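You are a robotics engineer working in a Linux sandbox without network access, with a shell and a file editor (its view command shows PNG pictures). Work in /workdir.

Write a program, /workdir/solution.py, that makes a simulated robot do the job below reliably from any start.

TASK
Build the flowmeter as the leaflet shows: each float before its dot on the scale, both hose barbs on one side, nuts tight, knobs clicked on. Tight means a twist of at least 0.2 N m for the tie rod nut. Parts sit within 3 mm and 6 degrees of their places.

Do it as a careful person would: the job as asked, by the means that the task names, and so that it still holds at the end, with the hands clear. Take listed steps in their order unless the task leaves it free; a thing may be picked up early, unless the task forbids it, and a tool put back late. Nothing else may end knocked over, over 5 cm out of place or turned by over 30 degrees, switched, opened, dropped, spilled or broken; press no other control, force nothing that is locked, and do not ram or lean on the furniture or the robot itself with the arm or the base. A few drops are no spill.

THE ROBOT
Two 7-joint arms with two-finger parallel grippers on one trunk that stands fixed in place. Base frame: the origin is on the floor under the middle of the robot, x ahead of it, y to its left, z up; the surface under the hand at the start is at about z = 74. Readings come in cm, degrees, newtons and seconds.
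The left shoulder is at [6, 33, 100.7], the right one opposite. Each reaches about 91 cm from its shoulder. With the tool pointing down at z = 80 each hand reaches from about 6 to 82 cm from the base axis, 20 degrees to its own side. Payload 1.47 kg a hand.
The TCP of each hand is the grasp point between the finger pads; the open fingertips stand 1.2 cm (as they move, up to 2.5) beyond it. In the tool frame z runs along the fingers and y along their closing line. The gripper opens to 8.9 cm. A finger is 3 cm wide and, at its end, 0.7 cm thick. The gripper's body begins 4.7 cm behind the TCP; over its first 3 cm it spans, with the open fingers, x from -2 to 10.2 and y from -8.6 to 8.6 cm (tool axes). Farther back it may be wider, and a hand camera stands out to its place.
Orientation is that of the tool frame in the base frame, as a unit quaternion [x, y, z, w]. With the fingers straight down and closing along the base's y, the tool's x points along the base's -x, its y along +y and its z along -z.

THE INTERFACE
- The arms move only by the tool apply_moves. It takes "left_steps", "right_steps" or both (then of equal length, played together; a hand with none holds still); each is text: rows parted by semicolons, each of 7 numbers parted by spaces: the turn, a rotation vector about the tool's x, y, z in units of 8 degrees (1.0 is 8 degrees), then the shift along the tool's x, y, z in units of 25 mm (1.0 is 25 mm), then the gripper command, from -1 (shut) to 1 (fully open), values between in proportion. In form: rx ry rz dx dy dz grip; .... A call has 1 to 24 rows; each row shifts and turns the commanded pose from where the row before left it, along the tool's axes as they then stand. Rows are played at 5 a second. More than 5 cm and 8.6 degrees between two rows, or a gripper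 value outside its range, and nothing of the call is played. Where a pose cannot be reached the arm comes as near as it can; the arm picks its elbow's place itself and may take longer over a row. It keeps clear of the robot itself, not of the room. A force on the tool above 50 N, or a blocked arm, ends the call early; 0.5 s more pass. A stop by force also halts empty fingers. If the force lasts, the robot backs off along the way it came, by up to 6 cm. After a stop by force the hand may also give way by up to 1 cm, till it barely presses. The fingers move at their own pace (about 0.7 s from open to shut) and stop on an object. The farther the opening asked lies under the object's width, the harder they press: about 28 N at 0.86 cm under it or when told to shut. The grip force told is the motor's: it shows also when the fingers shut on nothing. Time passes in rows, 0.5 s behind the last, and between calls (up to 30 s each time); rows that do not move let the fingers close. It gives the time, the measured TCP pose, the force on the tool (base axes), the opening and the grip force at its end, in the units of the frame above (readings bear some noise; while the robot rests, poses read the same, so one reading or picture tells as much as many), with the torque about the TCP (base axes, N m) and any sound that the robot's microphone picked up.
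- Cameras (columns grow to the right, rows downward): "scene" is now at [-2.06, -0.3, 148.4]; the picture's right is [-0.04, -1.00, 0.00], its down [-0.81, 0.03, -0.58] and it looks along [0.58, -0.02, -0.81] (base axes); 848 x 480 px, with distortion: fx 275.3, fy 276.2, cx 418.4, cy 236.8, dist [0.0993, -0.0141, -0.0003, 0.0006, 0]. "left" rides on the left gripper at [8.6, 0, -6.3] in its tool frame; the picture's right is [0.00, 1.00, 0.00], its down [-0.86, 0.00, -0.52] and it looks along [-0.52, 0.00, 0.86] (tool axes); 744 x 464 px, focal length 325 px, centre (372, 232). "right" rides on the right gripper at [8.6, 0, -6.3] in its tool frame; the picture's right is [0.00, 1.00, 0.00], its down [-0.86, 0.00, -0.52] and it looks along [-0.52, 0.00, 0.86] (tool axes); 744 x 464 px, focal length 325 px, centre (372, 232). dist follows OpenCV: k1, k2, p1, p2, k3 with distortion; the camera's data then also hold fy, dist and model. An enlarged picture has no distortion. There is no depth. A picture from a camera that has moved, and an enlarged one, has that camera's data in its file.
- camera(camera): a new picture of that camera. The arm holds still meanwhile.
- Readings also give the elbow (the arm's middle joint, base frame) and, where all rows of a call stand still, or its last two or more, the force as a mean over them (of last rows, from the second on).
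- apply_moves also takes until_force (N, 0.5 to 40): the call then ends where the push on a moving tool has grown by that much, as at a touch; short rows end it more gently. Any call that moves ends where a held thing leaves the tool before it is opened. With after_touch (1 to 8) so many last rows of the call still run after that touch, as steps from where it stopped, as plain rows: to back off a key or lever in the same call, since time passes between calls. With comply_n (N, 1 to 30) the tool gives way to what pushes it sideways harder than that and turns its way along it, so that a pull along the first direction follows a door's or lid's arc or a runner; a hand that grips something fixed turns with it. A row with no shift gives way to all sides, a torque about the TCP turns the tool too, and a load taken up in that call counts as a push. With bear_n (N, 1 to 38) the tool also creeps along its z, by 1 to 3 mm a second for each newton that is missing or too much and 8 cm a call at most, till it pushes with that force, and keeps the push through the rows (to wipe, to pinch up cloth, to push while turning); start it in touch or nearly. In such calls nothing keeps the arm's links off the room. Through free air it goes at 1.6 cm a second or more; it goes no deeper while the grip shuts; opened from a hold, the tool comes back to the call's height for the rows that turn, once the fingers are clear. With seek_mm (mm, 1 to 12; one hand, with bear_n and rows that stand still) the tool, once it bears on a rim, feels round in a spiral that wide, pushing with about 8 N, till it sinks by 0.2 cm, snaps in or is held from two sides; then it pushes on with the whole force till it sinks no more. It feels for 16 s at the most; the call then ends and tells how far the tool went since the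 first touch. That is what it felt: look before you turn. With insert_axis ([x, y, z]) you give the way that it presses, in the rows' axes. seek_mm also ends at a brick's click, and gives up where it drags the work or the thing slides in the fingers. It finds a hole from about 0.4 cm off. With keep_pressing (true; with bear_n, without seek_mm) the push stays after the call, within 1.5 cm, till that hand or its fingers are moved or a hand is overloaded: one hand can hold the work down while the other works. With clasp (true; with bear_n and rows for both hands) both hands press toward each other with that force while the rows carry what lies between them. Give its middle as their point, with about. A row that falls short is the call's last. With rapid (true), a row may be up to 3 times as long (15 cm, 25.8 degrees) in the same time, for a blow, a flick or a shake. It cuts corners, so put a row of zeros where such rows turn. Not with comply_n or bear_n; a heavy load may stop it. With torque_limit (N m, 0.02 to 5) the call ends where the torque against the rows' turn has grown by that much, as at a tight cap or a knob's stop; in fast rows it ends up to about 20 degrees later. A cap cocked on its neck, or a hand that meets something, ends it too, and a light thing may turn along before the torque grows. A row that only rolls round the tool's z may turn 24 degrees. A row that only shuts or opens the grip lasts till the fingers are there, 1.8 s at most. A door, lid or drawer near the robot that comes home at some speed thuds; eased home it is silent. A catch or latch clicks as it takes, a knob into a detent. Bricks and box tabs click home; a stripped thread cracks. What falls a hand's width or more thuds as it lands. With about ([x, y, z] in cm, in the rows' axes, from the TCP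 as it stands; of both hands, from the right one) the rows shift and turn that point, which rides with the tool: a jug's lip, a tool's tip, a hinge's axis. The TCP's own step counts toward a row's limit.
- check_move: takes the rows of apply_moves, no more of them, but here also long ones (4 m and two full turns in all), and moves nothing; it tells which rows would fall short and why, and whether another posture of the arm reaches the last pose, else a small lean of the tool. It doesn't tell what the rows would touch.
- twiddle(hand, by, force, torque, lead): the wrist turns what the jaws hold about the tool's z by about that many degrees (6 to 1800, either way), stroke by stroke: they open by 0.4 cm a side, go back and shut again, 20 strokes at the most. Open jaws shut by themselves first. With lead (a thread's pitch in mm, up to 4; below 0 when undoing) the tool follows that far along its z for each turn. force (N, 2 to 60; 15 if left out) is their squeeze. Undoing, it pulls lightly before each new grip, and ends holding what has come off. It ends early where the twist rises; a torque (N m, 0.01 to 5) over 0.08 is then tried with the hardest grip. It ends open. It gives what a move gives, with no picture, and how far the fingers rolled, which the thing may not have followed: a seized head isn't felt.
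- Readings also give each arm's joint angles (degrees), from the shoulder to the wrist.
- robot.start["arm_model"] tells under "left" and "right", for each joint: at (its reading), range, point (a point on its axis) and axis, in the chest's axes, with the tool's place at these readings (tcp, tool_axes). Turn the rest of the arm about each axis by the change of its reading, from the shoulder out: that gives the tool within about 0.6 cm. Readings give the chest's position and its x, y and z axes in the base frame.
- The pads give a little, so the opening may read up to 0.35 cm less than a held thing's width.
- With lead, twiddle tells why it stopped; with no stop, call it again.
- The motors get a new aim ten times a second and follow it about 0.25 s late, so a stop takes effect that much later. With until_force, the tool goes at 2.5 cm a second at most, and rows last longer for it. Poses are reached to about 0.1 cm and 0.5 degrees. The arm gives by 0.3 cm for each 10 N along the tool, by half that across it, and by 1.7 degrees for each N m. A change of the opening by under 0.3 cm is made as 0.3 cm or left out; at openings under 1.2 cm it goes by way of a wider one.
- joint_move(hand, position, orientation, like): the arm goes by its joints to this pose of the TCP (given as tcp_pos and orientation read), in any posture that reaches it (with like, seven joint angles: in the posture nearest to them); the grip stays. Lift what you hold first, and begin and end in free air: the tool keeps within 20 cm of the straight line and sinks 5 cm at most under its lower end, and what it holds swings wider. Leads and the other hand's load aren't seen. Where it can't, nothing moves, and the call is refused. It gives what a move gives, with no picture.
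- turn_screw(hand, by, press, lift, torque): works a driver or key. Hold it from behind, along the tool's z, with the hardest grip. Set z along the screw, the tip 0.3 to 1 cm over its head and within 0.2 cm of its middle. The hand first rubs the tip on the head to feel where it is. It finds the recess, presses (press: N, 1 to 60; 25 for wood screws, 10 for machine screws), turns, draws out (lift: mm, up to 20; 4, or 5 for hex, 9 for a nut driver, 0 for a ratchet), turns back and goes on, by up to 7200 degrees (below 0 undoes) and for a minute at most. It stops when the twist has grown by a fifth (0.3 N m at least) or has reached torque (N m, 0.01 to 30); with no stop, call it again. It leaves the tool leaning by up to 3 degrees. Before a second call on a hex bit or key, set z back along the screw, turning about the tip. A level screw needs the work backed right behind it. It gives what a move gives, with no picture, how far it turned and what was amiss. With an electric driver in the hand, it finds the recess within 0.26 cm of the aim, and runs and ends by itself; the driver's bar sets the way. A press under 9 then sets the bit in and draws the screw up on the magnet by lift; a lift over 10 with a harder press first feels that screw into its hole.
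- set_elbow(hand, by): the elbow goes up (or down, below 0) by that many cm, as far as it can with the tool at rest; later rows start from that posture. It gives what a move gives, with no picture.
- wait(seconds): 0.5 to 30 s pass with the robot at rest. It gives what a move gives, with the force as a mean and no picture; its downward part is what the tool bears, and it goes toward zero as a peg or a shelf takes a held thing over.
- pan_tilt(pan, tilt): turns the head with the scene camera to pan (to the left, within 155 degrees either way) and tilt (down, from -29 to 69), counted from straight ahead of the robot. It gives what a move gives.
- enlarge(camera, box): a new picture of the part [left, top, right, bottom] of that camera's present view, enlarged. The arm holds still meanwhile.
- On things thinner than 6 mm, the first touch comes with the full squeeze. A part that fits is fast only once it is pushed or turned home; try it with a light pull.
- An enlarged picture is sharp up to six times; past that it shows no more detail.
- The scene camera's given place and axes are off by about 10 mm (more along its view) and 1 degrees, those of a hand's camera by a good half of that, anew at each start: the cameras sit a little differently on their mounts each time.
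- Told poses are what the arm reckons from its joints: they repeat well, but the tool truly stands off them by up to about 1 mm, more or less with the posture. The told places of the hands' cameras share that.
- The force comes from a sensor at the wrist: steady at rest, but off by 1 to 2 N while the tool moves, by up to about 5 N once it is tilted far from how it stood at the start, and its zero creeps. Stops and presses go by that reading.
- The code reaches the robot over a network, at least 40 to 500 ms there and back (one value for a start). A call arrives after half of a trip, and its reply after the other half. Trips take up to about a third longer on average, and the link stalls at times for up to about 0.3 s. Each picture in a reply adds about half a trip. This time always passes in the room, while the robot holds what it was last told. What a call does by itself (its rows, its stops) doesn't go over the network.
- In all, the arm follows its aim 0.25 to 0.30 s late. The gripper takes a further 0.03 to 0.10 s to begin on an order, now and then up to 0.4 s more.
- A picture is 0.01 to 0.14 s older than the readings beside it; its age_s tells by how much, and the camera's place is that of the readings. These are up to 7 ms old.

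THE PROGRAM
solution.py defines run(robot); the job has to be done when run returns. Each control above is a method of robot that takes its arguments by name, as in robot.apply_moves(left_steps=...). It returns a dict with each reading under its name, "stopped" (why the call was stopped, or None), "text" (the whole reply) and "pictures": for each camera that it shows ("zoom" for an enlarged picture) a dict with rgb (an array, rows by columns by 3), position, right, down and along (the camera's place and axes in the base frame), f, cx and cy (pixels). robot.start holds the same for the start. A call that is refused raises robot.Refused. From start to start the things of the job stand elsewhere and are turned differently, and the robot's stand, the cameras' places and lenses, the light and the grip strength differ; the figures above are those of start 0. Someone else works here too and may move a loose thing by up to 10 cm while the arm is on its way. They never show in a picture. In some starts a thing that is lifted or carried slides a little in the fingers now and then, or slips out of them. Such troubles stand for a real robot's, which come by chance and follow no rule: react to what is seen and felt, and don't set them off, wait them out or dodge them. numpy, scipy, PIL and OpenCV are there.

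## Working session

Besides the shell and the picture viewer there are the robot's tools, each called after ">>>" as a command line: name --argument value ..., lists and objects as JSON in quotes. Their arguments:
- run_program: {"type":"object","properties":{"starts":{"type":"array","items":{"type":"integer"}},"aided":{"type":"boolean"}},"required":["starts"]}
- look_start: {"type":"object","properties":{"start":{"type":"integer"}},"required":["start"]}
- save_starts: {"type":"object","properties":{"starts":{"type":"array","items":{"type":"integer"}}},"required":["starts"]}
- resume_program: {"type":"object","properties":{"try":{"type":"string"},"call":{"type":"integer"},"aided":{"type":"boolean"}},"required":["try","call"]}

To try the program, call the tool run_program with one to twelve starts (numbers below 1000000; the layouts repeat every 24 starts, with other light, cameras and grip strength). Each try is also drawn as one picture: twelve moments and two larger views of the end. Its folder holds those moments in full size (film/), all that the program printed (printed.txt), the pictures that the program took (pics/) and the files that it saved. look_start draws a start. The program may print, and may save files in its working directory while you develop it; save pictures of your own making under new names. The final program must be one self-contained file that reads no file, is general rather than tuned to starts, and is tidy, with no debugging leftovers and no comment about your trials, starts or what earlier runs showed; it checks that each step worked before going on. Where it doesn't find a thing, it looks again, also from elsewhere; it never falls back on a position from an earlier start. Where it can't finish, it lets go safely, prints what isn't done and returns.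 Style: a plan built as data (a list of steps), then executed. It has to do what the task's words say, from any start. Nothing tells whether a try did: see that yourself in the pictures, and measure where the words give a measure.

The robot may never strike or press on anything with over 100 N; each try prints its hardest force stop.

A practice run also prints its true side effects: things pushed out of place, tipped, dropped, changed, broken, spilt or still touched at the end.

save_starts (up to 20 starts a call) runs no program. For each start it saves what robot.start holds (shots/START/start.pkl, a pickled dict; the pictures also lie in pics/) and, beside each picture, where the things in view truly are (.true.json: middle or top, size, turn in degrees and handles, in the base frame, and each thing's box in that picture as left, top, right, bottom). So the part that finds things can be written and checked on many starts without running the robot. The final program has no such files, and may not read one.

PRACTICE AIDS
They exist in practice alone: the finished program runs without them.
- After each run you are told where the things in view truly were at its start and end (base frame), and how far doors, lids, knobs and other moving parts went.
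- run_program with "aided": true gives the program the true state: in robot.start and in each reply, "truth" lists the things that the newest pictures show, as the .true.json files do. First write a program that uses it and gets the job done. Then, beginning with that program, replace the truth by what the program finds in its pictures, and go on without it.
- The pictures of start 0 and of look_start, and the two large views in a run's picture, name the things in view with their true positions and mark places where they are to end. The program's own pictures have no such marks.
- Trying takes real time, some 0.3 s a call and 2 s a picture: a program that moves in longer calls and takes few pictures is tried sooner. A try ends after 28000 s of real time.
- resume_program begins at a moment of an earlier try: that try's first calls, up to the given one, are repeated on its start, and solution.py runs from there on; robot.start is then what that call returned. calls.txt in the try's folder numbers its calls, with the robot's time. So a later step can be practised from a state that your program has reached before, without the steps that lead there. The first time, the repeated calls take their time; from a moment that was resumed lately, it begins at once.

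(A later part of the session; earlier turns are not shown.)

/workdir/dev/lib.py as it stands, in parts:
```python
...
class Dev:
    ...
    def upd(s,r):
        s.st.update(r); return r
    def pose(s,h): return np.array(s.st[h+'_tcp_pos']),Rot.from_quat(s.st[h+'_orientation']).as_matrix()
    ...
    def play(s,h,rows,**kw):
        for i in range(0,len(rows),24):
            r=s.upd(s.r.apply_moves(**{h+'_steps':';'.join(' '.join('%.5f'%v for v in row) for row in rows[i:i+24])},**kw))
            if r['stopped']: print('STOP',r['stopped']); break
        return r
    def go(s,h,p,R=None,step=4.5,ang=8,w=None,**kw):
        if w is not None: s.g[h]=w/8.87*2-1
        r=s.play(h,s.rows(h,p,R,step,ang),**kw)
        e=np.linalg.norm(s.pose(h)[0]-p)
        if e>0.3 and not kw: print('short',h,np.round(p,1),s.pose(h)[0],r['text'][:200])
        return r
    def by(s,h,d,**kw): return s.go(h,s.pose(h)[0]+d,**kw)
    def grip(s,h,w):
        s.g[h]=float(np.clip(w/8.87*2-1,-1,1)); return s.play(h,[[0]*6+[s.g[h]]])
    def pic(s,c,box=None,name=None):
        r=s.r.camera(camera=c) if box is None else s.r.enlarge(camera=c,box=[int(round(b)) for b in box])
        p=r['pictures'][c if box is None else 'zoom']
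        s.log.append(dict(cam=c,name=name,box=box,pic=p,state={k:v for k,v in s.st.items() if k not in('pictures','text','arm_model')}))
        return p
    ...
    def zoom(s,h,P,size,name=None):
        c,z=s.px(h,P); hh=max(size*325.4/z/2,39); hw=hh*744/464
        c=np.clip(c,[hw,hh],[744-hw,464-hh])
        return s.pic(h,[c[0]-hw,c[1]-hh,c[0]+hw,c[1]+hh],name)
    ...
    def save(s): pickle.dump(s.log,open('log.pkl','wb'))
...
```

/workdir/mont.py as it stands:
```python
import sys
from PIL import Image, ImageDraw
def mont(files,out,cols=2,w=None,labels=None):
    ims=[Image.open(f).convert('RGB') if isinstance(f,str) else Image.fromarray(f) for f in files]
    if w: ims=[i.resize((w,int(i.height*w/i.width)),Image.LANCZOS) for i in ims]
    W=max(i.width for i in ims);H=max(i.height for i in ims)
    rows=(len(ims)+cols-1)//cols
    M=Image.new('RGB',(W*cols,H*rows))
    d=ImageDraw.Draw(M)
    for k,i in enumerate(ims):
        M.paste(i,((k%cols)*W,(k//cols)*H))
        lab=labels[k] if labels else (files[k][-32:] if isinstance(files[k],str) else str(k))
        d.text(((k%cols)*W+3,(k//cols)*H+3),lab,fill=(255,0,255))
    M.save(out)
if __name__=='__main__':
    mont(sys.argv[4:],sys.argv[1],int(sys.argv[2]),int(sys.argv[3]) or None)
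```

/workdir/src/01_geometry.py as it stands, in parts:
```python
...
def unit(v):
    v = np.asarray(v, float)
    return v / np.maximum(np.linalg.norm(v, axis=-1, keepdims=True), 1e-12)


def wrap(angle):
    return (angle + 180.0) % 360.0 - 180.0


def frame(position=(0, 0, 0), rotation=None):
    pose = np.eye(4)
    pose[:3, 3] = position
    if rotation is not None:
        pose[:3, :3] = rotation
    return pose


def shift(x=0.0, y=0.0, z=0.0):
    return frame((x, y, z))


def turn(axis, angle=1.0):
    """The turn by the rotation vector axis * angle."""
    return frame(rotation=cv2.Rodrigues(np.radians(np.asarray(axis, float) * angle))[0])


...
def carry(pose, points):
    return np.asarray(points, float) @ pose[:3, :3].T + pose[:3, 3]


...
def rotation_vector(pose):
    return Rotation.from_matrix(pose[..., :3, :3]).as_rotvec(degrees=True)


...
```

View /workdir/tmp/a.png

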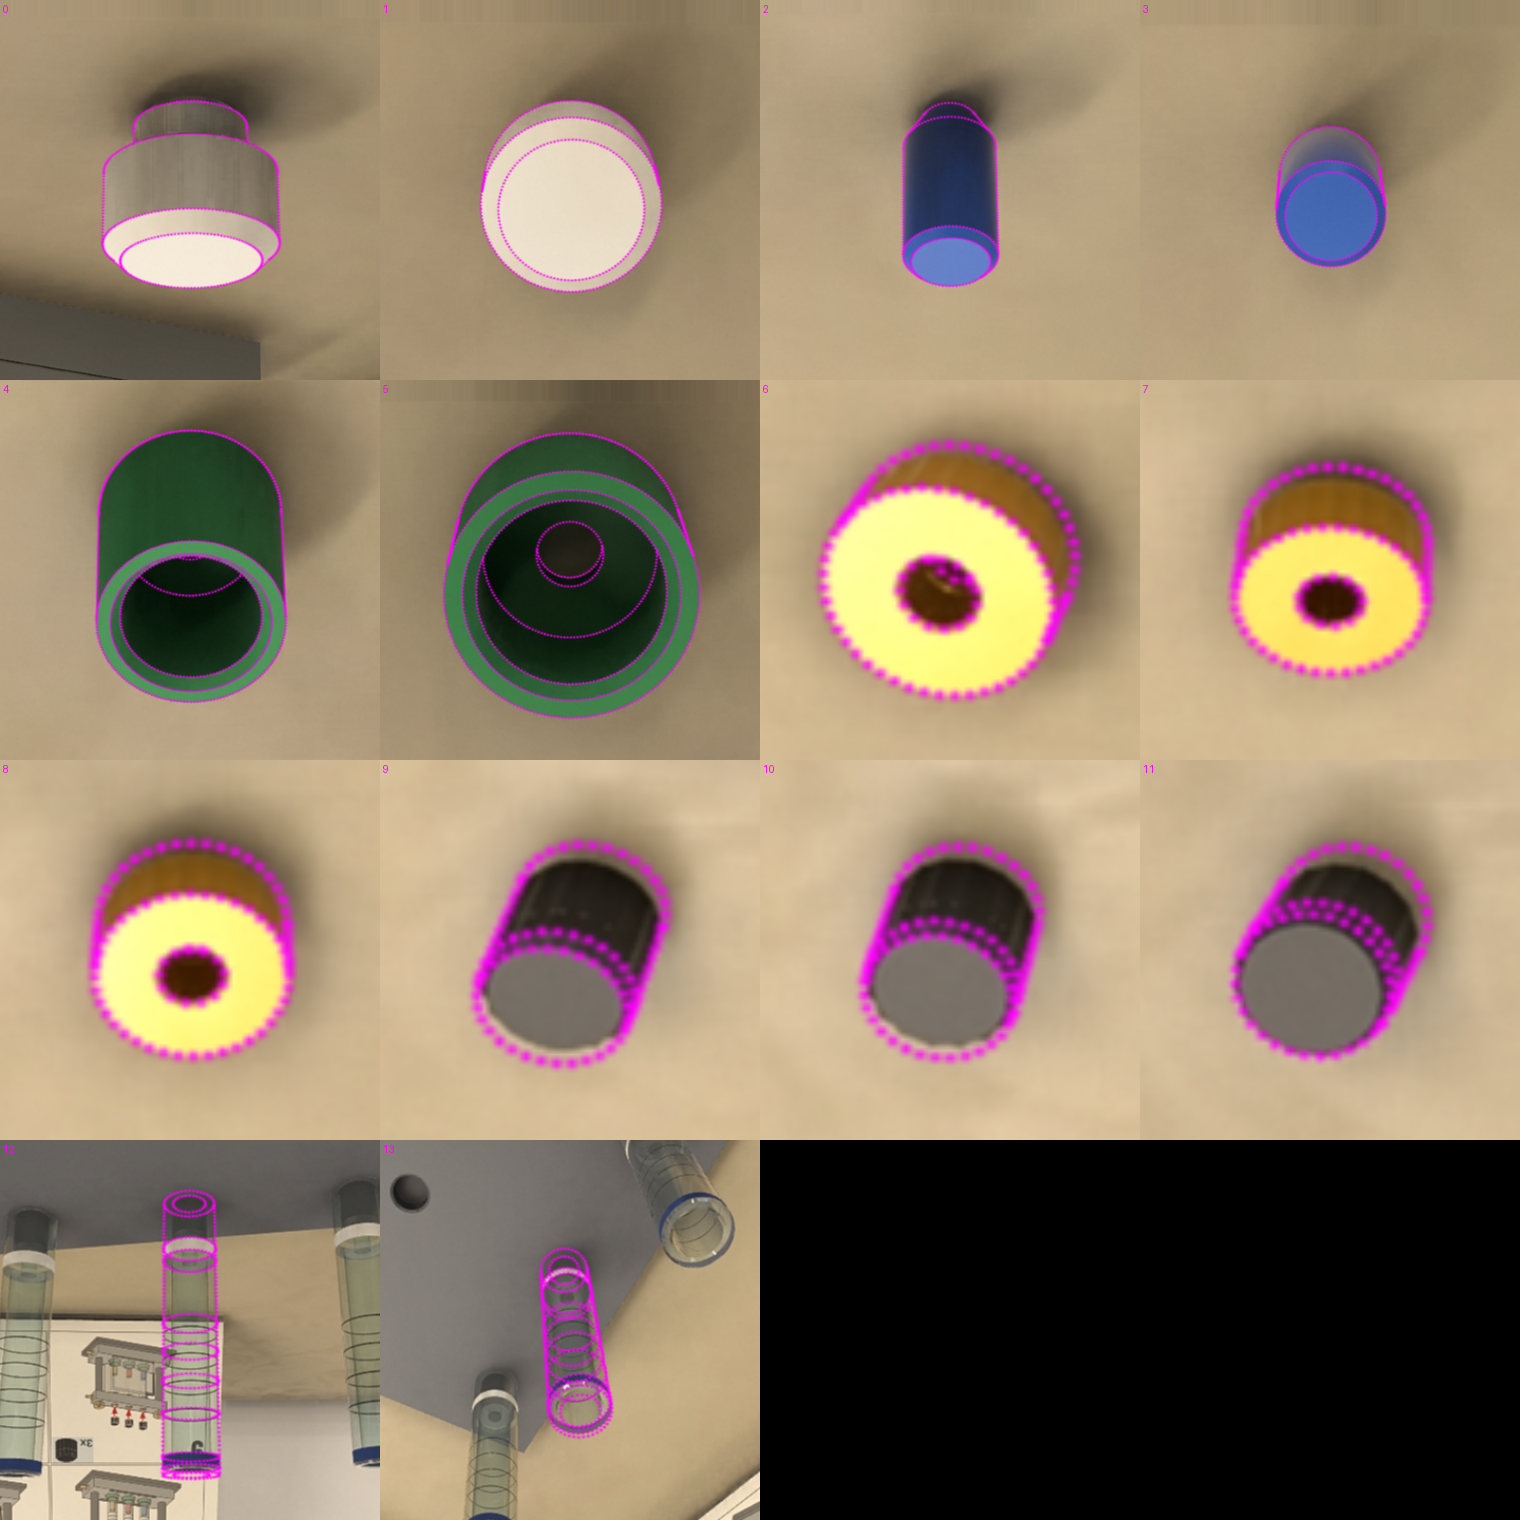

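```bash
cd /workdir; cat > src/05_kinematics.py <<'E'


# ---------------------------------------------------------------- the arm's joints

class Chain:
    """The joints of one arm. Postures are arrays of seven angles; all methods take many at once."""

    def __init__(self, model, chest):
        self.at, self.range = np.array(model["at"]), np.array(model["range"])
        self.points = carry(chest, model["point"])
        self.axes = unit(np.array(model["axis"]) @ chest[:3, :3].T)
        self.tool = chest @ frame(model["tcp"], Rotation.from_matrix(np.transpose(model["tool_axes"])).as_matrix())
        self.shoulder = self.points[0]
        self.cross = np.array([np.cross(np.eye(3), axis) for axis in self.axes])

    def forward(self, postures):
        """The tool's poses, and each joint's point and axis."""
        count = len(postures)
        rotation, offset = np.tile(np.eye(3), (count, 1, 1)), np.zeros((count, 3))
        points, axes = np.empty((count, 7, 3)), np.empty((count, 7, 3))
        angles = np.radians(postures - self.at)[..., None, None]
        for k, cross in enumerate(self.cross):
            points[:, k], axes[:, k] = rotation @ self.points[k] + offset, rotation @ self.axes[k]
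            rotation = rotation @ (np.eye(3) + np.sin(angles[:, k]) * cross + (1 - np.cos(angles[:, k])) * cross @ cross)
            offset = points[:, k] - rotation @ self.points[k]
        poses = np.tile(np.eye(4), (count, 1, 1))
        poses[:, :3, :3], poses[:, :3, 3] = rotation, offset
        return poses @ self.tool, points, axes

    def solve(self, poses, seeds=None):
        """Postures with the elbow up for these poses, and whether each is reached with room in all joints."""
        poses = np.asarray(poses).reshape(-1, 4, 4)
        if seeds is None:
            away = poses[:, :3, 3] - 20 * poses[:, :3, 2] - self.shoulder
            postures = np.tile([0.0, 10.0, 0.0, 100.0, 0.0, 80.0, 0.0], (len(poses), 1))
            postures[:, 0] = np.degrees(np.arctan2(away[:, 1], away[:, 0])) * np.sign(self.axes[0, 2])
            tool, _, axes = self.forward(postures)
            wanted = poses[:, :3, 0]
            postures[:, 6] = np.degrees(np.arctan2((np.cross(tool[:, :3, 0], wanted) * axes[:, 6]).sum(1),
                                                   (tool[:, :3, 0] * wanted).sum(1)))
        else:
            postures = np.array(np.broadcast_to(seeds, (len(poses), 7)), float)
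        low, high = self.range[:, 0] + JOINT_MARGIN, self.range[:, 1] - JOINT_MARGIN
        for count in range(30):
            tool, points, axes = self.forward(postures)
            error = np.hstack([poses[:, :3, 3] - tool[:, :3, 3], 20 * np.radians(rotation_vector(
                poses[:, :3, :3] @ tool[:, :3, :3].transpose(0, 2, 1)))])
            size = np.linalg.norm(error, axis=1)
            if size.max() < 0.02 and count > 5:
                break
            slopes = np.concatenate([np.cross(axes, tool[:, None, :3, 3] - points), 20 * axes], axis=2)
            back = slopes @ np.linalg.inv(slopes.transpose(0, 2, 1) @ slopes + 2 * np.eye(6))
            pull = -np.radians(postures) * (0, 0, 0.6, 0, 0.15, 0, 0) * (count < 18 and seeds is None)
            wish = error * np.minimum(1, 15 / (size + 1e-9))[:, None] - np.einsum("nji,nj->ni", slopes, pull)
            postures += np.degrees(np.clip(np.einsum("nji,ni->nj", back, wish) + pull, -0.5, 0.5))
            postures[:, 6] = wrap(postures[:, 6])
            postures[:, :6] = np.clip(postures[:, :6], low[:6], high[:6])
        stretch = np.linalg.norm(points[:, 4] - self.shoulder, axis=1)
        return postures, (size < 0.1) & (stretch < FULL_STRETCH) & (np.abs(postures[:, 6]) < high[6])


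JOINT_MARGIN = 8.0
FULL_STRETCH = 63.5
E
cat > dev/k1.py <<'E'
exec(open('/workdir/dev/common.py').read())
st=pickle.load(open('shots/3/start.pkl','rb'))
def down(yaw=0,tilt=0): return turn(Z,yaw)@frame(rotation=np.diag([-1,1,-1.]))@turn(Y,-tilt)
for h in('left','right'):
    ch=Chain(st['arm_model'][h],frame(st['chest position'],np.array(st['chest axes']).T))
    if h=='left':
        log=pickle.load(open('runs/007_start3/log.pkl','rb'))
        q=np.array([e['state']['left_joint angles'] for e in log]); T=ch.forward(q)[0]
        print(np.abs(T[:,:3,3]-[e['state']['left_tcp_pos'] for e in log]).max(0))
    t=time.time()
    P=[shift(*p)@down(y,tl) for p,y,tl in [((53,0,80),180,0),((53,0,80),90,0),((53,0,80),270,0),((53,0,80),0,0),((53,0,95),180,-30),((70,0,90),180,-30),((70,0,90),180,0),((25,10,77),180,0),((25,10,77),90,30),((50,0,88),180,-90),((50,0,88),90,-90),((50,0,88),270,-90)]]
    q,ok=ch.solve(P); print(np.c_[q.round(),ok],time.time()-t)
    Q=np.random.uniform(ch.range[:,0],ch.range[:,1],(20000,7)); print(np.linalg.norm(ch.forward(Q)[1][:,4]-ch.shoulder,axis=1).max())
t=time.time();ch.solve(P*100);print(time.time()-t)
E
python3 dev/k1.py
```

```text
[0.07  0.062 0.055]
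[[  35.   32.    0.  102.   -0.   46.   35.    1.]
 [  35.   32.   -0.  102.   -0.   46.  -55.    1.]
 [  35.   32.   -0.  102.   -0.   46.  125.    1.]
 [  35.   32.    0.  102.   -0.   46. -145.    1.]
 [  41.    8.   -2.  119.  -34.   34.   65.    1.]
 [  34.   37.   -5.   87.  -22.   32.   47.    1.]
 [  27.   69.    0.   20.   -0.   89.   27.    0.]
 [  50.   -6.   -0.  164.    0.   22.   50.    1.]
 [  61.   11.   -1.  141.  -17.   56.  -17.    1.]
 [  64.   26.   -6.  134. -119.   78.  164.    1.]
 [   5.   33.    7.  122.   98.   82. -156.    1.]
 [  82.   72.  -44.   43.  -16.  115.  123.    0.]] 0.017792224884033203
64.88237903745939
[[  35.   32.   -0.  102.   -0.   46.   35.    1.]
 [  35.   32.   -0.  103.   -0.   46.  125.    1.]
 [  35.   32.   -0.  102.   -0.   46.  -55.    1.]
 [  35.   32.   -0.  102.   -0.   46. -145.    1.]
 [  41.    8.   -2.  119.  -34.   34.   65.    1.]
 [  34.   37.   -5.   87.  -22.   32.   47.    1.]
 [  27.   69.    0.   21.   -0.   89.   27.    0.]
 [  66.   19.    0.  129.    0.   32.   66.    1.]
 [  68.   17.    2.  136.  100.   10.   62.    1.]
 [  64.   26.   -6.  134. -119.   78.  164.    1.]
 [  81.   72.  -44.   43.  -16.  116.  122.    0.]
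 [   5.   33.    7.  122.   98.   82. -156.    1.]] 0.017117738723754883
64.88070368458962
0.2275102138519287
```

```bash
cd /workdir; cat >> dev/lib.py <<'E'
    def jm(s,h,p,R):
        if not hasattr(s,'ch'):
            st=s.r.start; s.ch={k:Chain(pickle.loads(ARM)[k] if 'arm_model' not in st else st['arm_model'][k],frame(st['chest position'],np.array(st['chest axes']).T)) for k in('left','right')}
        q,ok=s.ch[h].solve(frame(p,R)); t=s.st['time_s']
        r=s.upd(s.r.joint_move(hand=h,position=[float(v) for v in p],orientation=[float(v) for v in Rot.from_matrix(R).as_quat()],like=[float(v) for v in q[0]]))
        print('jm',q[0].round(),ok,s.st[h+'_joint angles'],'dt %.1f'%(s.st['time_s']-t),s.pose(h)[0]-p,s.extra())
    def extra(s): return [l[:170] for l in s.st['text'].split('\n') if not l.startswith(('left','right','time_s','chest','head'))]
    def b(s,h,tag=''):
        t=s.st; print(tag,'t%.0f'%t['time_s'],t[h+'_tcp_pos'],'F',t[h+'_force'],'M',t[h+'_moment'],'w',t[h+'_width'],'gf',t[h+'_gripper_force'],s.extra() or '')
    def rest(s,h,tag=''):
        s.upd(s.r.wait(seconds=0.5)); s.b(h,tag)
    def tr(s,*names):
        print([(t['name'],t['centre'],t['yaw'],t['tilt']) for t in s.st.get('truth',{}).get('things',s.st.get('truth')) if any(n in t['name'] for n in names)] if isinstance(s.st.get('truth'),dict) else [(t['name'],t['centre'],t['yaw'],t['tilt']) for t in s.st['truth'] if any(n in t['name'] for n in names)])
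E
sed -i "s/if r\['stopped'\]: print('STOP',r\['stopped'\]); break/if r['stopped']: break/; s/,r\['text'\]\[:200\])/,s.extra())/" dev/lib.py
cat > dev/e4.py <<'E'
def run(robot):
    d=Dev(robot); L='left'
    d.go('right',[40,-45,105],down())
    d.jm(L,[45,15,102],down(180))
    for p,R in (([30,10,100],down(180)),([30,10,100],down(90)),([50,30,100],down(250,-20)),([40,0,98],down(180,-30)),([60,10,100],down(100,20)),([53.62,9.85,100],down(180))):
        d.go(L,p,R); print(d.st['left_joint angles'],d.ch[L].solve(frame(p,R))[0].round(),d.pose(L)[0]-p)
    d.go(L,[53.62,9.85,93.5],down(180),w=4); d.go(L,[53.62,9.85,86.5],down(180),step=2); d.rest(L,'open')
    d.grip(L,0); d.rest(L,'shut')
    for k in range(4):
        d.by(L,[0,0,0.4],step=.2); d.rest(L,'lift')
    d.pic('scene',[330,170,520,290]); d.tr('base')
    d.by(L,[0,0,-1.6],step=.2); d.rest(L,'down')
    for k in range(3):
        d.by(L,[-1,2,0],step=.5); d.b(L,'drag')
    d.pic('scene',[330,170,520,290]); d.tr('base')
    d.go(L,d.pose(L)[0],down(170),ang=2); d.b(L,'turn')
    d.pic('scene',[330,170,520,290]); d.tr('base')
    d.grip(L,4); d.by(L,[0,0,12])
    d.pic('scene',[330,170,520,290]); d.tr('base')
E
cat src/01*.py src/05*.py dev/lib.py dev/e4.py > solution.py
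```

```text
(no output)
```

>>> run_program --starts '[3]' --aided true

```text
start 3: the program ran to its end; ended at 66 s after 33 calls; force stops 0; side effects: none; picture: runs/008_start3/film.png
truly, at the start (base frame, cm): flowmeter base middle [53.6, 1.3, 82.2], turned -90.0 degrees; seal cup middle [25.0, 11.7, 75.1], turned -153.0 degrees; flow tube middle [49.9, 38.9, 80.7], turned -81.0 degrees; blue float middle [36.0, 12.1, 75.1], turned 35.0 degrees; float stop middle [40.8, 3.0, 74.9], turned 118.0 degrees; seal cup middle [73.9, -17.9, 75.1], turned -105.0 degrees; flow tube middle [50.9, 32.4, 80.7], turned -81.0 degrees; red float middle [25.3, 17.9, 75.1], turned -150.0 degrees; float stop middle [44.7, 7.6, 74.9], turned -24.0 degrees; seal cup middle [40.4, -36.7, 75.1], turned -82.0 degrees; flow tube middle [51.9, 26.0, 80.7], turned -81.0 degrees; gold float middle [31.0, 10.4, 75.1], turned -89.0 degrees; float stop middle [30.8, 14.5, 74.9], turned -33.0 degrees; scale plate middle [55.8, -21.2, 79.9], turned -84.0 degrees; tube guard middle [50.2, -21.8, 79.9], turned -84.0 degrees; valve block middle [35.3, -5.1, 75.9], turned -178.0 degrees
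truly, at the end (base frame, cm): flowmeter base middle [52.6, 6.8, 82.2], turned -79.0 degrees; seal cup middle [25.0, 11.7, 75.1], turned -153.0 degrees; flow tube middle [49.9, 38.9, 80.7], turned -81.0 degrees; blue float middle [36.0, 12.1, 75.1], turned 35.0 degrees; float stop middle [40.8, 3.0, 74.9], turned 118.0 degrees; seal cup middle [73.9, -17.9, 75.1], turned -105.0 degrees; flow tube middle [50.9, 32.4, 80.7], turned -81.0 degrees; red float middle [25.3, 17.9, 75.1], turned -150.0 degrees; float stop middle [44.7, 7.6, 74.9], turned -24.0 degrees; seal cup middle [40.4, -36.7, 75.1], turned -82.0 degrees; flow tube middle [51.9, 26.0, 80.7], turned -81.0 degrees; gold float middle [31.0, 10.4, 75.1], turned -89.0 degrees; float stop middle [30.8, 14.5, 74.9], turned -33.0 degrees; scale plate middle [55.8, -21.2, 79.9], turned -84.0 degrees; tube guard middle [50.2, -21.8, 79.9], turned -84.0 degrees; valve block middle [35.3, -5.1, 75.9], turned -178.0 degrees
jm [ 25.  -9.   0. 118.   0.  71.  25.] [ True] [23.3, -9.1, 1.4, 117.9, 0.2, 71.4, 24.5] dt 4.6 [-0.01 -0.02 -0.01] []
[32.2, -28.7, 10.0, 138.1, 4.7, 70.2, 39.5] [[ 44. -28.   0. 138.   0.  70.  44.]] [ 0.    0.   -0.07]
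[48.7, -28.4, -4.3, 138.0, -1.9, 70.2, -44.5] [[ 44. -28.   0. 138.   0.  70. -46.]] [ 0.   -0.02  0.08]
[2.5, -9.2, 10.0, 123.7, -20.4, 64.2, 91.7] [[ 13.  -9.   0. 123. -22.  65.  93.]] [-0.08  0.18 -0.07]
[23.0, -12.6, 27.7, 134.3, -26.4, 40.8, 68.8] [[ 50. -11.   2. 134. -35.  43.  75.]] [-0.05 -0.03 -0.01]
[21.3, 36.1, 14.0, 61.3, -22.7, 97.1, -46.6] [[ 31.  36.  -2.  62. -14.  96. -51.]] [ 0.03 -0.01  0.14]
[19.1, 10.3, 7.5, 99.1, -1.4, 70.4, 27.1] [[26. 10.  0. 99. -0. 71. 26.]] [-0.02 -0.08 -0.03]
open t32 [53.59, 9.86, 86.55] F [0.0, 0.4, 0.0] M [-0.05, 0.01, 0.0] w 4.0 gf 0.1 
shut t35 [53.58, 9.83, 86.55] F [0.0, -0.8, 0.2] M [0.13, 0.0, 0.08] w 1.79 gf 27.8 
short left [53.6  9.8 87. ] [53.58  9.83 86.55] []
lift t38 [53.58, 9.83, 86.55] F [3.5, -1.9, -7.5] M [-0.23, -0.04, -0.05] w 1.79 gf 27.7 
short left [53.6  9.8 87. ] [53.4   9.87 86.56] []
lift t41 [53.38, 9.87, 86.56] F [1.8, -2.4, -12.2] M [-0.11, -0.06, 0.19] w 1.79 gf 27.7 
lift t44 [53.31, 9.79, 86.72] F [0.4, -3.9, -15.7] M [-0.05, -0.06, 0.11] w 1.79 gf 27.7 
lift t47 [53.21, 9.81, 86.94] F [-0.1, -3.4, -16.4] M [0.12, -0.07, 0.05] w 1.79 gf 27.7 
[('flowmeter base', [53.4, 1.4, 82.4], -89.0, 1)]
short left [53.2  9.8 85.3] [53.67 10.13 86.58] []
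down t52 [53.68, 10.13, 86.58] F [-5.6, 5.4, -1.7] M [0.29, 0.07, 0.09] w 1.79 gf 27.7 
short left [52.7 12.1 86.6] [52.74 11.18 86.62] []
drag t54 [52.74, 11.18, 86.62] F [3.2, -8.9, -7.7] M [-0.03, -0.07, 0.11] w 1.79 gf 27.7 
drag t56 [51.84, 13.05, 86.68] F [3.1, -10.8, -5.8] M [0.05, -0.01, -0.04] w 1.79 gf 27.9 
drag t58 [50.91, 15.12, 86.72] F [4.4, -9.2, -10.5] M [0.0, 0.02, 0.04] w 1.77 gf 27.9 
[('flowmeter base', [52.6, 6.8, 82.2], -79.0, 0)]
turn t61 [50.94, 15.17, 86.75] F [4.5, -8.6, -6.2] M [-0.3, -0.08, 0.17] w 1.79 gf 27.4 
[('flowmeter base', [52.6, 6.8, 82.2], -79.0, 0)]
short left [50.9 15.2 98.8] [50.81 15.73 98.56] []
[('flowmeter base', [52.6, 6.8, 82.2], -79.0, 0)]
```

```bash
cd /workdir; head -c 1800 runs/008_start3/printed.txt
```

```text
jm [ 25.  -9.   0. 118.   0.  71.  25.] [ True] [23.3, -9.1, 1.4, 117.9, 0.2, 71.4, 24.5] dt 4.6 [-0.01 -0.02 -0.01] []
[32.2, -28.7, 10.0, 138.1, 4.7, 70.2, 39.5] [[ 44. -28.   0. 138.   0.  70.  44.]] [ 0.    0.   -0.07]
[48.7, -28.4, -4.3, 138.0, -1.9, 70.2, -44.5] [[ 44. -28.   0. 138.   0.  70. -46.]] [ 0.   -0.02  0.08]
[2.5, -9.2, 10.0, 123.7, -20.4, 64.2, 91.7] [[ 13.  -9.   0. 123. -22.  65.  93.]] [-0.08  0.18 -0.07]
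[23.0, -12.6, 27.7, 134.3, -26.4, 40.8, 68.8] [[ 50. -11.   2. 134. -35.  43.  75.]] [-0.05 -0.03 -0.01]
[21.3, 36.1, 14.0, 61.3, -22.7, 97.1, -46.6] [[ 31.  36.  -2.  62. -14.  96. -51.]] [ 0.03 -0.01  0.14]
[19.1, 10.3, 7.5, 99.1, -1.4, 70.4, 27.1] [[26. 10.  0. 99. -0. 71. 26.]] [-0.02 -0.08 -0.03]
open t32 [53.59, 9.86, 86.55] F [0.0, 0.4, 0.0] M [-0.05, 0.01, 0.0] w 4.0 gf 0.1 
shut t35 [53.58, 9.83, 86.55] F [0.0, -0.8, 0.2] M [0.13, 0.0, 0.08] w 1.79 gf 27.8 
short left [53.6  9.8 87. ] [53.58  9.83 86.55] []
lift t38 [53.58, 9.83, 86.55] F [3.5, -1.9, -7.5] M [-0.23, -0.04, -0.05] w 1.79 gf 27.7 
short left [53.6  9.8 87. ] [53.4   9.87 86.56] []
lift t41 [53.38, 9.87, 86.56] F [1.8, -2.4, -12.2] M [-0.11, -0.06, 0.19] w 1.79 gf 27.7 
lift t44 [53.31, 9.79, 86.72] F [0.4, -3.9, -15.7] M [-0.05, -0.06, 0.11] w 1.79 gf 27.7 
lift t47 [53.21, 9.81, 86.94] F [-0.1, -3.4, -16.4] M [0.12, -0.07, 0.05] w 1.79 gf 27.7 
[('flowmeter base', [53.4, 1.4, 82.4], -89.0, 1)]
short left [53.2  9.8 85.3] [53.67 10.13 86.58] []
down t52 [53.68, 10.13, 86.58] F [-5.6, 5.4, -1.7] M [0.29, 0.07, 0.09] w 1.79 gf 27.7 
short left [52.7 12.1 86.6] [52.74 11.18 86.62] []
drag t54 [52.74, 11.18, 86.62] F [3.2, -8.9, -7.7] M [-0.03, -0.07, 0.11] w 1.79 gf 27.7 
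drag t56 [51.84, 13.05, 86.68] F [3.1, -10.8, -5.8] M [0.05, -0.01, -0.04] w 1.79 gf 27.9 
drag t58 [50.91
```

```bash
cd /workdir
cat >> dev/lib.py <<'E'
    def fine(s,h,p,R,log=False):
        s.go(h,p,R)
        for k in range(3):
            e=s.pose(h)[0]-p; a=np.degrees(Rot.from_matrix(R.T@s.pose(h)[1]).magnitude())
            if log: print('  err',e.round(2),round(a,2))
            if np.abs(e).max()<0.03 and a<.2: break
            s.go(h,p,R)
    def push(s,h,dz,**kw):
        R=s.pose(h)[1]; n=max(1,int(abs(dz)/.25+.5)); return s.play(h,[[0,0,0]+list(R.T@[0,0,dz/n]/2.5)+[s.g[h]]]*n,**kw)
    def probe(s,h,n,dz=.15,lim=25):
        out=[]
        for k in range(n):
            s.push(h,-dz); F=s.st[h+'_force']; out.append('%.2f:%.0f(%.0f,%.0f)%s'%(s.pose(h)[0][2],F[2],F[0],F[1],s.extra() or ''))
            if F[2]>lim: break
        print('  probe',' '.join(out))
    def fetch(s,h,P,R,w,hi=102):
        s.go(h,[*s.pose(h)[0][:2],hi]); s.go(h,[P[0],P[1],hi-3],R,w=w); s.fine(h,np.add(P,[0,0,3]),R); s.go(h,P,R,step=1); s.grip(h,0); s.b(h,'grip'); s.push(h,3); s.b(h,'up'); s.go(h,[P[0],P[1],hi],R)
    def near(s,h,name,size=5): 
        p,R=s.pose(h); s.zoom(h,p+2.6*R[:,2],size,name)
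E
cat > dev/e5.py <<'E'
def run(robot):
    d=Dev(robot); L='left'
    d.go('right',[40,-45,105],down())
    d.jm(L,[35,15,102],down(180)); R=down(180); B=np.array([53.62,1.85,74])
    d.fetch(L,[25.02,11.67,74+1.5+2.49],R,4.5)
    d.go(L,B+[0,0,28],R); d.fine(L,B+[0,0,3.35+.5+4],R,True); d.near(L,'cup',7)
    d.probe(L,22); d.grip(L,3.5); d.push(L,2); d.near(L,'cupin',7); d.tr('cup')
    d.go(L,B+[0,0,28],R)
    d.fetch(L,[50.85,32.42,86],down(270),4,106)
    d.near(L,'tube',10)
    d.go(L,B+[0,0,32],R); d.fine(L,B+[0,0,4.2+.6+10.5],R,True); d.near(L,'tube',12)
    d.probe(L,24); d.grip(L,3.5); d.push(L,4); d.near(L,'tubein',7); d.tr('tube')
    d.fetch(L,[36.0,12.14,74+1.4+2.5],R,3)
    d.go(L,B+[0,0,28],R); d.fine(L,B+[0,0,12.8+.5+3.9],R,True); d.near(L,'float',5)
    d.probe(L,10,lim=6); d.grip(L,2.2); d.b(L); d.push(L,2); d.near(L,'floatin',7); d.tr('blue')
    d.fetch(L,[40.75,3.03,74+.85+2.5],R,3.5)
    d.go(L,B+[0,0,28],R); d.fine(L,B+[0,0,12.8+.5+3.35],R,True); d.near(L,'stop',5)
    d.probe(L,18); d.grip(L,3); d.b(L); d.push(L,2); d.near(L,'stopin',7); d.tr('stop')
    d.go(L,B+[0,0,28],R)
    d.save()
E
cat src/01*.py src/05*.py dev/lib.py dev/e5.py > solution.py
```

```text
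(no output)
```

>>> run_program --starts '[3]' --aided true

```text
start 3: the program ran to its end; ended at 231 s after 152 calls; force stops 0; side effects: none; picture: runs/009_start3/film.png
truly, at the start (base frame, cm): flowmeter base middle [53.6, 1.3, 82.2], turned -90.0 degrees; seal cup middle [25.0, 11.7, 75.1], turned -153.0 degrees; flow tube middle [49.9, 38.9, 80.7], turned -81.0 degrees; blue float middle [36.0, 12.1, 75.1], turned 35.0 degrees; float stop middle [40.8, 3.0, 74.9], turned 118.0 degrees; seal cup middle [73.9, -17.9, 75.1], turned -105.0 degrees; flow tube middle [50.9, 32.4, 80.7], turned -81.0 degrees; red float middle [25.3, 17.9, 75.1], turned -150.0 degrees; float stop middle [44.7, 7.6, 74.9], turned -24.0 degrees; seal cup middle [40.4, -36.7, 75.1], turned -82.0 degrees; flow tube middle [51.9, 26.0, 80.7], turned -81.0 degrees; gold float middle [31.0, 10.4, 75.1], turned -89.0 degrees; float stop middle [30.8, 14.5, 74.9], turned -33.0 degrees; scale plate middle [55.8, -21.2, 79.9], turned -84.0 degrees; tube guard middle [50.2, -21.8, 79.9], turned -84.0 degrees; valve block middle [35.3, -5.1, 75.9], turned -178.0 degrees
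truly, at the end (base frame, cm): flowmeter base middle [53.7, 1.3, 82.2], turned -90.0 degrees; seal cup middle [53.7, 1.8, 77.3], turned -154.0 degrees; flow tube middle [49.9, 38.9, 80.7], turned -81.0 degrees; blue float middle [53.7, 1.7, 80.3], turned 46.0 degrees; float stop middle [53.7, 1.8, 87.3], turned 119.0 degrees; seal cup middle [73.9, -17.9, 75.1], turned -105.0 degrees; flow tube middle [53.7, 1.8, 81.8], turned -169.0 degrees; red float middle [25.3, 17.9, 75.1], turned -150.0 degrees; float stop middle [44.7, 7.6, 74.9], turned -24.0 degrees; seal cup middle [40.4, -36.7, 75.1], turned -82.0 degrees; flow tube middle [51.9, 26.0, 80.7], turned -81.0 degrees; gold float middle [31.0, 10.4, 75.1], turned -89.0 degrees; float stop middle [30.8, 14.5, 74.9], turned -33.0 degrees; scale plate middle [55.8, -21.2, 79.9], turned -84.0 degrees; tube guard middle [50.2, -21.8, 79.9], turned -84.0 degrees; valve block middle [35.3, -5.1, 75.9], turned -178.0 degrees
) 81.57:0(-0,-0) 81.49:0(0,0) 81.27:0(0,0) 81.18:0(0,0) 80.98:0(0,1) 80.85:0(-0,0) 80.66:0(0,0) 80.54:0(-0,0) 80.47:3(-1,1) 80.47:4(-2,1) 80.47:8(-3,2) 80.46:10(-5,3) 80.46:13(-6,3) 80.46:15(-7,4) 80.45:16(-8,4) 80.40:20(-9,5) 80.40:22(-10,6) 80.40:26(-12,7)
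[('seal cup', [53.7, 1.8, 77.3], -153.0, 0), ('seal cup', [73.9, -17.9, 75.1], -105.0, 0), ('seal cup', [40.4, -36.7, 75.1], -82.0, 0)]
grip t78 [50.81, 32.4, 85.98] F [0.0, 0.4, 0.4] M [-0.05, -0.02, 0.01] w 1.96 gf 27.2 
up t82 [50.79, 32.42, 89.0] F [0.2, 0.0, -0.5] M [0.0, 0.04, 0.0] w 1.96 gf 28.0 
  err [-0.05 -0.03  0.04] 0.36
  err [-0.02  0.07 -0.06] 0.36
  err [-0.03 -0.08  0.03] 0.5
  probe 89.21:-0(-0,0) 88.99:-0(0,0) 88.91:-0(0,0) 88.79:0(0,0) 88.55:0(0,0) 88.43:0(0,0) 88.32:0(-0,-0) 88.17:0(0,0) 88.03:-0(-0,0) 87.87:0(0,-0) 87.64:0(-0,-0) 87.53:-0(-0,0) 87.43:-0(0,0) 87.20:0(0,0) 87.10:0(-0,0) 87.06:3(-1,0) 87.03:4(-1,0) 87.00:7(-2,1) 86.99:9(-2,2) 86.98:10(-2,1) 86.98:13(-2,1) 86.97:14(-3,2) 86.97:18(-4,3) 86.96:19(-5,3)
[('flow tube', [49.9, 38.9, 80.7], -81.0, 0), ('flow tube', [53.7, 1.8, 81.8], -169.0, 0), ('flow tube', [51.9, 26.0, 80.7], -81.0, 0), ('tube guard', [50.2, -21.8, 79.9], -84.0, 0)]
grip t143 [35.95, 12.18, 77.89] F [-0.1, -0.1, 0.9] M [0.0, -0.01, 0.01] w 1.2 gf 27.6 
up t146 [36.01, 12.13, 80.87] F [-0.1, -0.2, 0.4] M [0.04, -0.01, 0.01] w 1.2 gf 27.6 
  err [ 0.03 -0.07  0.06] 0.43
  err [-0.05  0.    0.  ] 0.43
  err [0.1  0.01 0.01] 0.43
  probe 91.02:0(-0,-1) 90.88:0(-0,-0) 90.70:0(-1,-0) 90.58:0(-0,-0) 90.42:0(-0,-1) 90.29:0(-0,-0) 90.14:0(-0,-0) 89.99:0(-0,-0) 89.78:0(-0,-0) 89.70:0(-0,-0)
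 t172 [53.56, 1.86, 89.71] F [-0.3, -0.4, 0.2] M [0.07, -0.03, 0.01] w 2.16 gf 0.1 
[('blue float', [53.7, 1.7, 80.3], 45.0, 0)]
grip t189 [40.72, 3.06, 77.42] F [-0.3, -0.3, 0.2] M [0.06, -0.04, 0.01] w 2.0 gf 27.8 
up t192 [40.77, 3.02, 80.41] F [-0.3, -0.3, 0.0] M [0.05, -0.03, 0.01] w 2.0 gf 28.0 
  err [0.05 0.07 0.11] 0.2
  err [-0.04  0.03 -0.12] 0.16
  err [-0.04 -0.09  0.03] 0.65
  probe 90.55:0(-0,-0) 90.34:0(-0,-0) 90.23:0(-0,-0) 90.04:0(-1,-0) 89.93:0(-1,-0) 89.83:2(-0,-0) 89.83:4(-1,-0) 89.78:5(-1,-0) 89.77:6(-2,-0) 89.75:9(-2,1) 89.75:10(-2,1) 89.74:12(-2,1) 89.73:14(-2,1) 89.74:16(-2,2) 89.71:18(-2,1) 89.71:19(-2,1) 89.69:22(-2,2) 89.68:23(-2,1)
 t226 [53.99, 1.7, 89.74] F [-0.1, -0.2, 0.1] M [0.04, -0.01, 0.01] w 2.97 gf 0.1 
[('float stop', [53.7, 1.8, 87.3], 119.0, 0), ('float stop', [44.7, 7.6, 74.9], -24.0, 0), ('float stop', [30.8, 14.5, 74.9], -33.0, 0)]
```

```bash
cd /workdir; head -c 2500 runs/009_start3/printed.txt; python3 mont.py tmp/a.png 3 560 runs/009_start3/pics/*zoom.png
```

```text
jm [ 32. -27.   0. 134.   0.  73.  32.] [ True] [31.6, -26.8, 0.2, 133.7, 0.1, 73.0, 31.8] dt 4.8 [ 0.    0.   -0.01] []
grip t18 [24.92, 11.63, 78.21] F [-0.5, 0.8, 3.7] M [-0.02, 0.05, 0.0] w 1.89 gf 28.3 
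up t22 [24.96, 11.67, 81.04] F [0.0, 0.2, 0.3] M [-0.02, -0.01, -0.01] w 1.89 gf 28.0 
  err [0.04 0.04 0.06] 0.16
  err [ 0.04 -0.08 -0.04] 0.16
  err [ 0.03  0.03 -0.04] 0.11
  probe 81.66:0(-0,0) 81.57:0(-0,-0) 81.49:0(0,0) 81.27:0(0,0) 81.18:0(0,0) 80.98:0(0,1) 80.85:0(-0,0) 80.66:0(0,0) 80.54:0(-0,0) 80.47:3(-1,1) 80.47:4(-2,1) 80.47:8(-3,2) 80.46:10(-5,3) 80.46:13(-6,3) 80.46:15(-7,4) 80.45:16(-8,4) 80.40:20(-9,5) 80.40:22(-10,6) 80.40:26(-12,7)
[('seal cup', [53.7, 1.8, 77.3], -153.0, 0), ('seal cup', [73.9, -17.9, 75.1], -105.0, 0), ('seal cup', [40.4, -36.7, 75.1], -82.0, 0)]
grip t78 [50.81, 32.4, 85.98] F [0.0, 0.4, 0.4] M [-0.05, -0.02, 0.01] w 1.96 gf 27.2 
up t82 [50.79, 32.42, 89.0] F [0.2, 0.0, -0.5] M [0.0, 0.04, 0.0] w 1.96 gf 28.0 
  err [-0.05 -0.03  0.04] 0.36
  err [-0.02  0.07 -0.06] 0.36
  err [-0.03 -0.08  0.03] 0.5
  probe 89.21:-0(-0,0) 88.99:-0(0,0) 88.91:-0(0,0) 88.79:0(0,0) 88.55:0(0,0) 88.43:0(0,0) 88.32:0(-0,-0) 88.17:0(0,0) 88.03:-0(-0,0) 87.87:0(0,-0) 87.64:0(-0,-0) 87.53:-0(-0,0) 87.43:-0(0,0) 87.20:0(0,0) 87.10:0(-0,0) 87.06:3(-1,0) 87.03:4(-1,0) 87.00:7(-2,1) 86.99:9(-2,2) 86.98:10(-2,1) 86.98:13(-2,1) 86.97:14(-3,2) 86.97:18(-4,3) 86.96:19(-5,3)
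[('flow tube', [49.9, 38.9, 80.7], -81.0, 0), ('flow tube', [53.7, 1.8, 81.8], -169.0, 0), ('flow tube', [51.9, 26.0, 80.7], -81.0, 0), ('tube guard', [50.2, -21.8, 79.9], -84.0, 0)]
grip t143 [35.95, 12.18, 77.89] F [-0.1, -0.1, 0.9] M [0.0, -0.01, 0.01] w 1.2 gf 27.6 
up t146 [36.01, 12.13, 80.87] F [-0.1, -0.2, 0.4] M [0.04, -0.01, 0.01] w 1.2 gf 27.6 
  err [ 0.03 -0.07  0.06] 0.43
  err [-0.05  0.    0.  ] 0.43
  err [0.1  0.01 0.01] 0.43
  probe 91.02:0(-0,-1) 90.88:0(-0,-0) 90.70:0(-1,-0) 90.58:0(-0,-0) 90.42:0(-0,-1) 90.29:0(-0,-0) 90.14:0(-0,-0) 89.99:0(-0,-0) 89.78:0(-0,-0) 89.70:0(-0,-0)
 t172 [53.56, 1.86, 89.71] F [-0.3, -0.4, 0.2] M [0.07, -0.03, 0.01] w 2.16 gf 0.1 
[('blue float', [53.7, 1.7, 80.3], 45.0, 0)]
grip t189 [40.72, 3.06, 77.42] F [-0.3, -0.3, 0.2] M [0.06, -0.04, 0.01] w 2.0 gf 27.8 
up t192 [40.77, 3.02, 80.41] F [-0.3, -0.3, 0.0] M [0.05, -0.03, 0.01] w 2.0 gf 28.0 
  err [0.05 0.07 0.11] 0.2
  err [-0.04  0.03 -0.12] 0.16
  err [-0.04 -0.09  0.03] 0.65
  probe 90.55:0(-0,-0) 90.34:0(-0,-0) 90.23:0(-0,-0) 90.04:0(-1,-0) 89.93:0(-1,-0) 89.83:2(-
```

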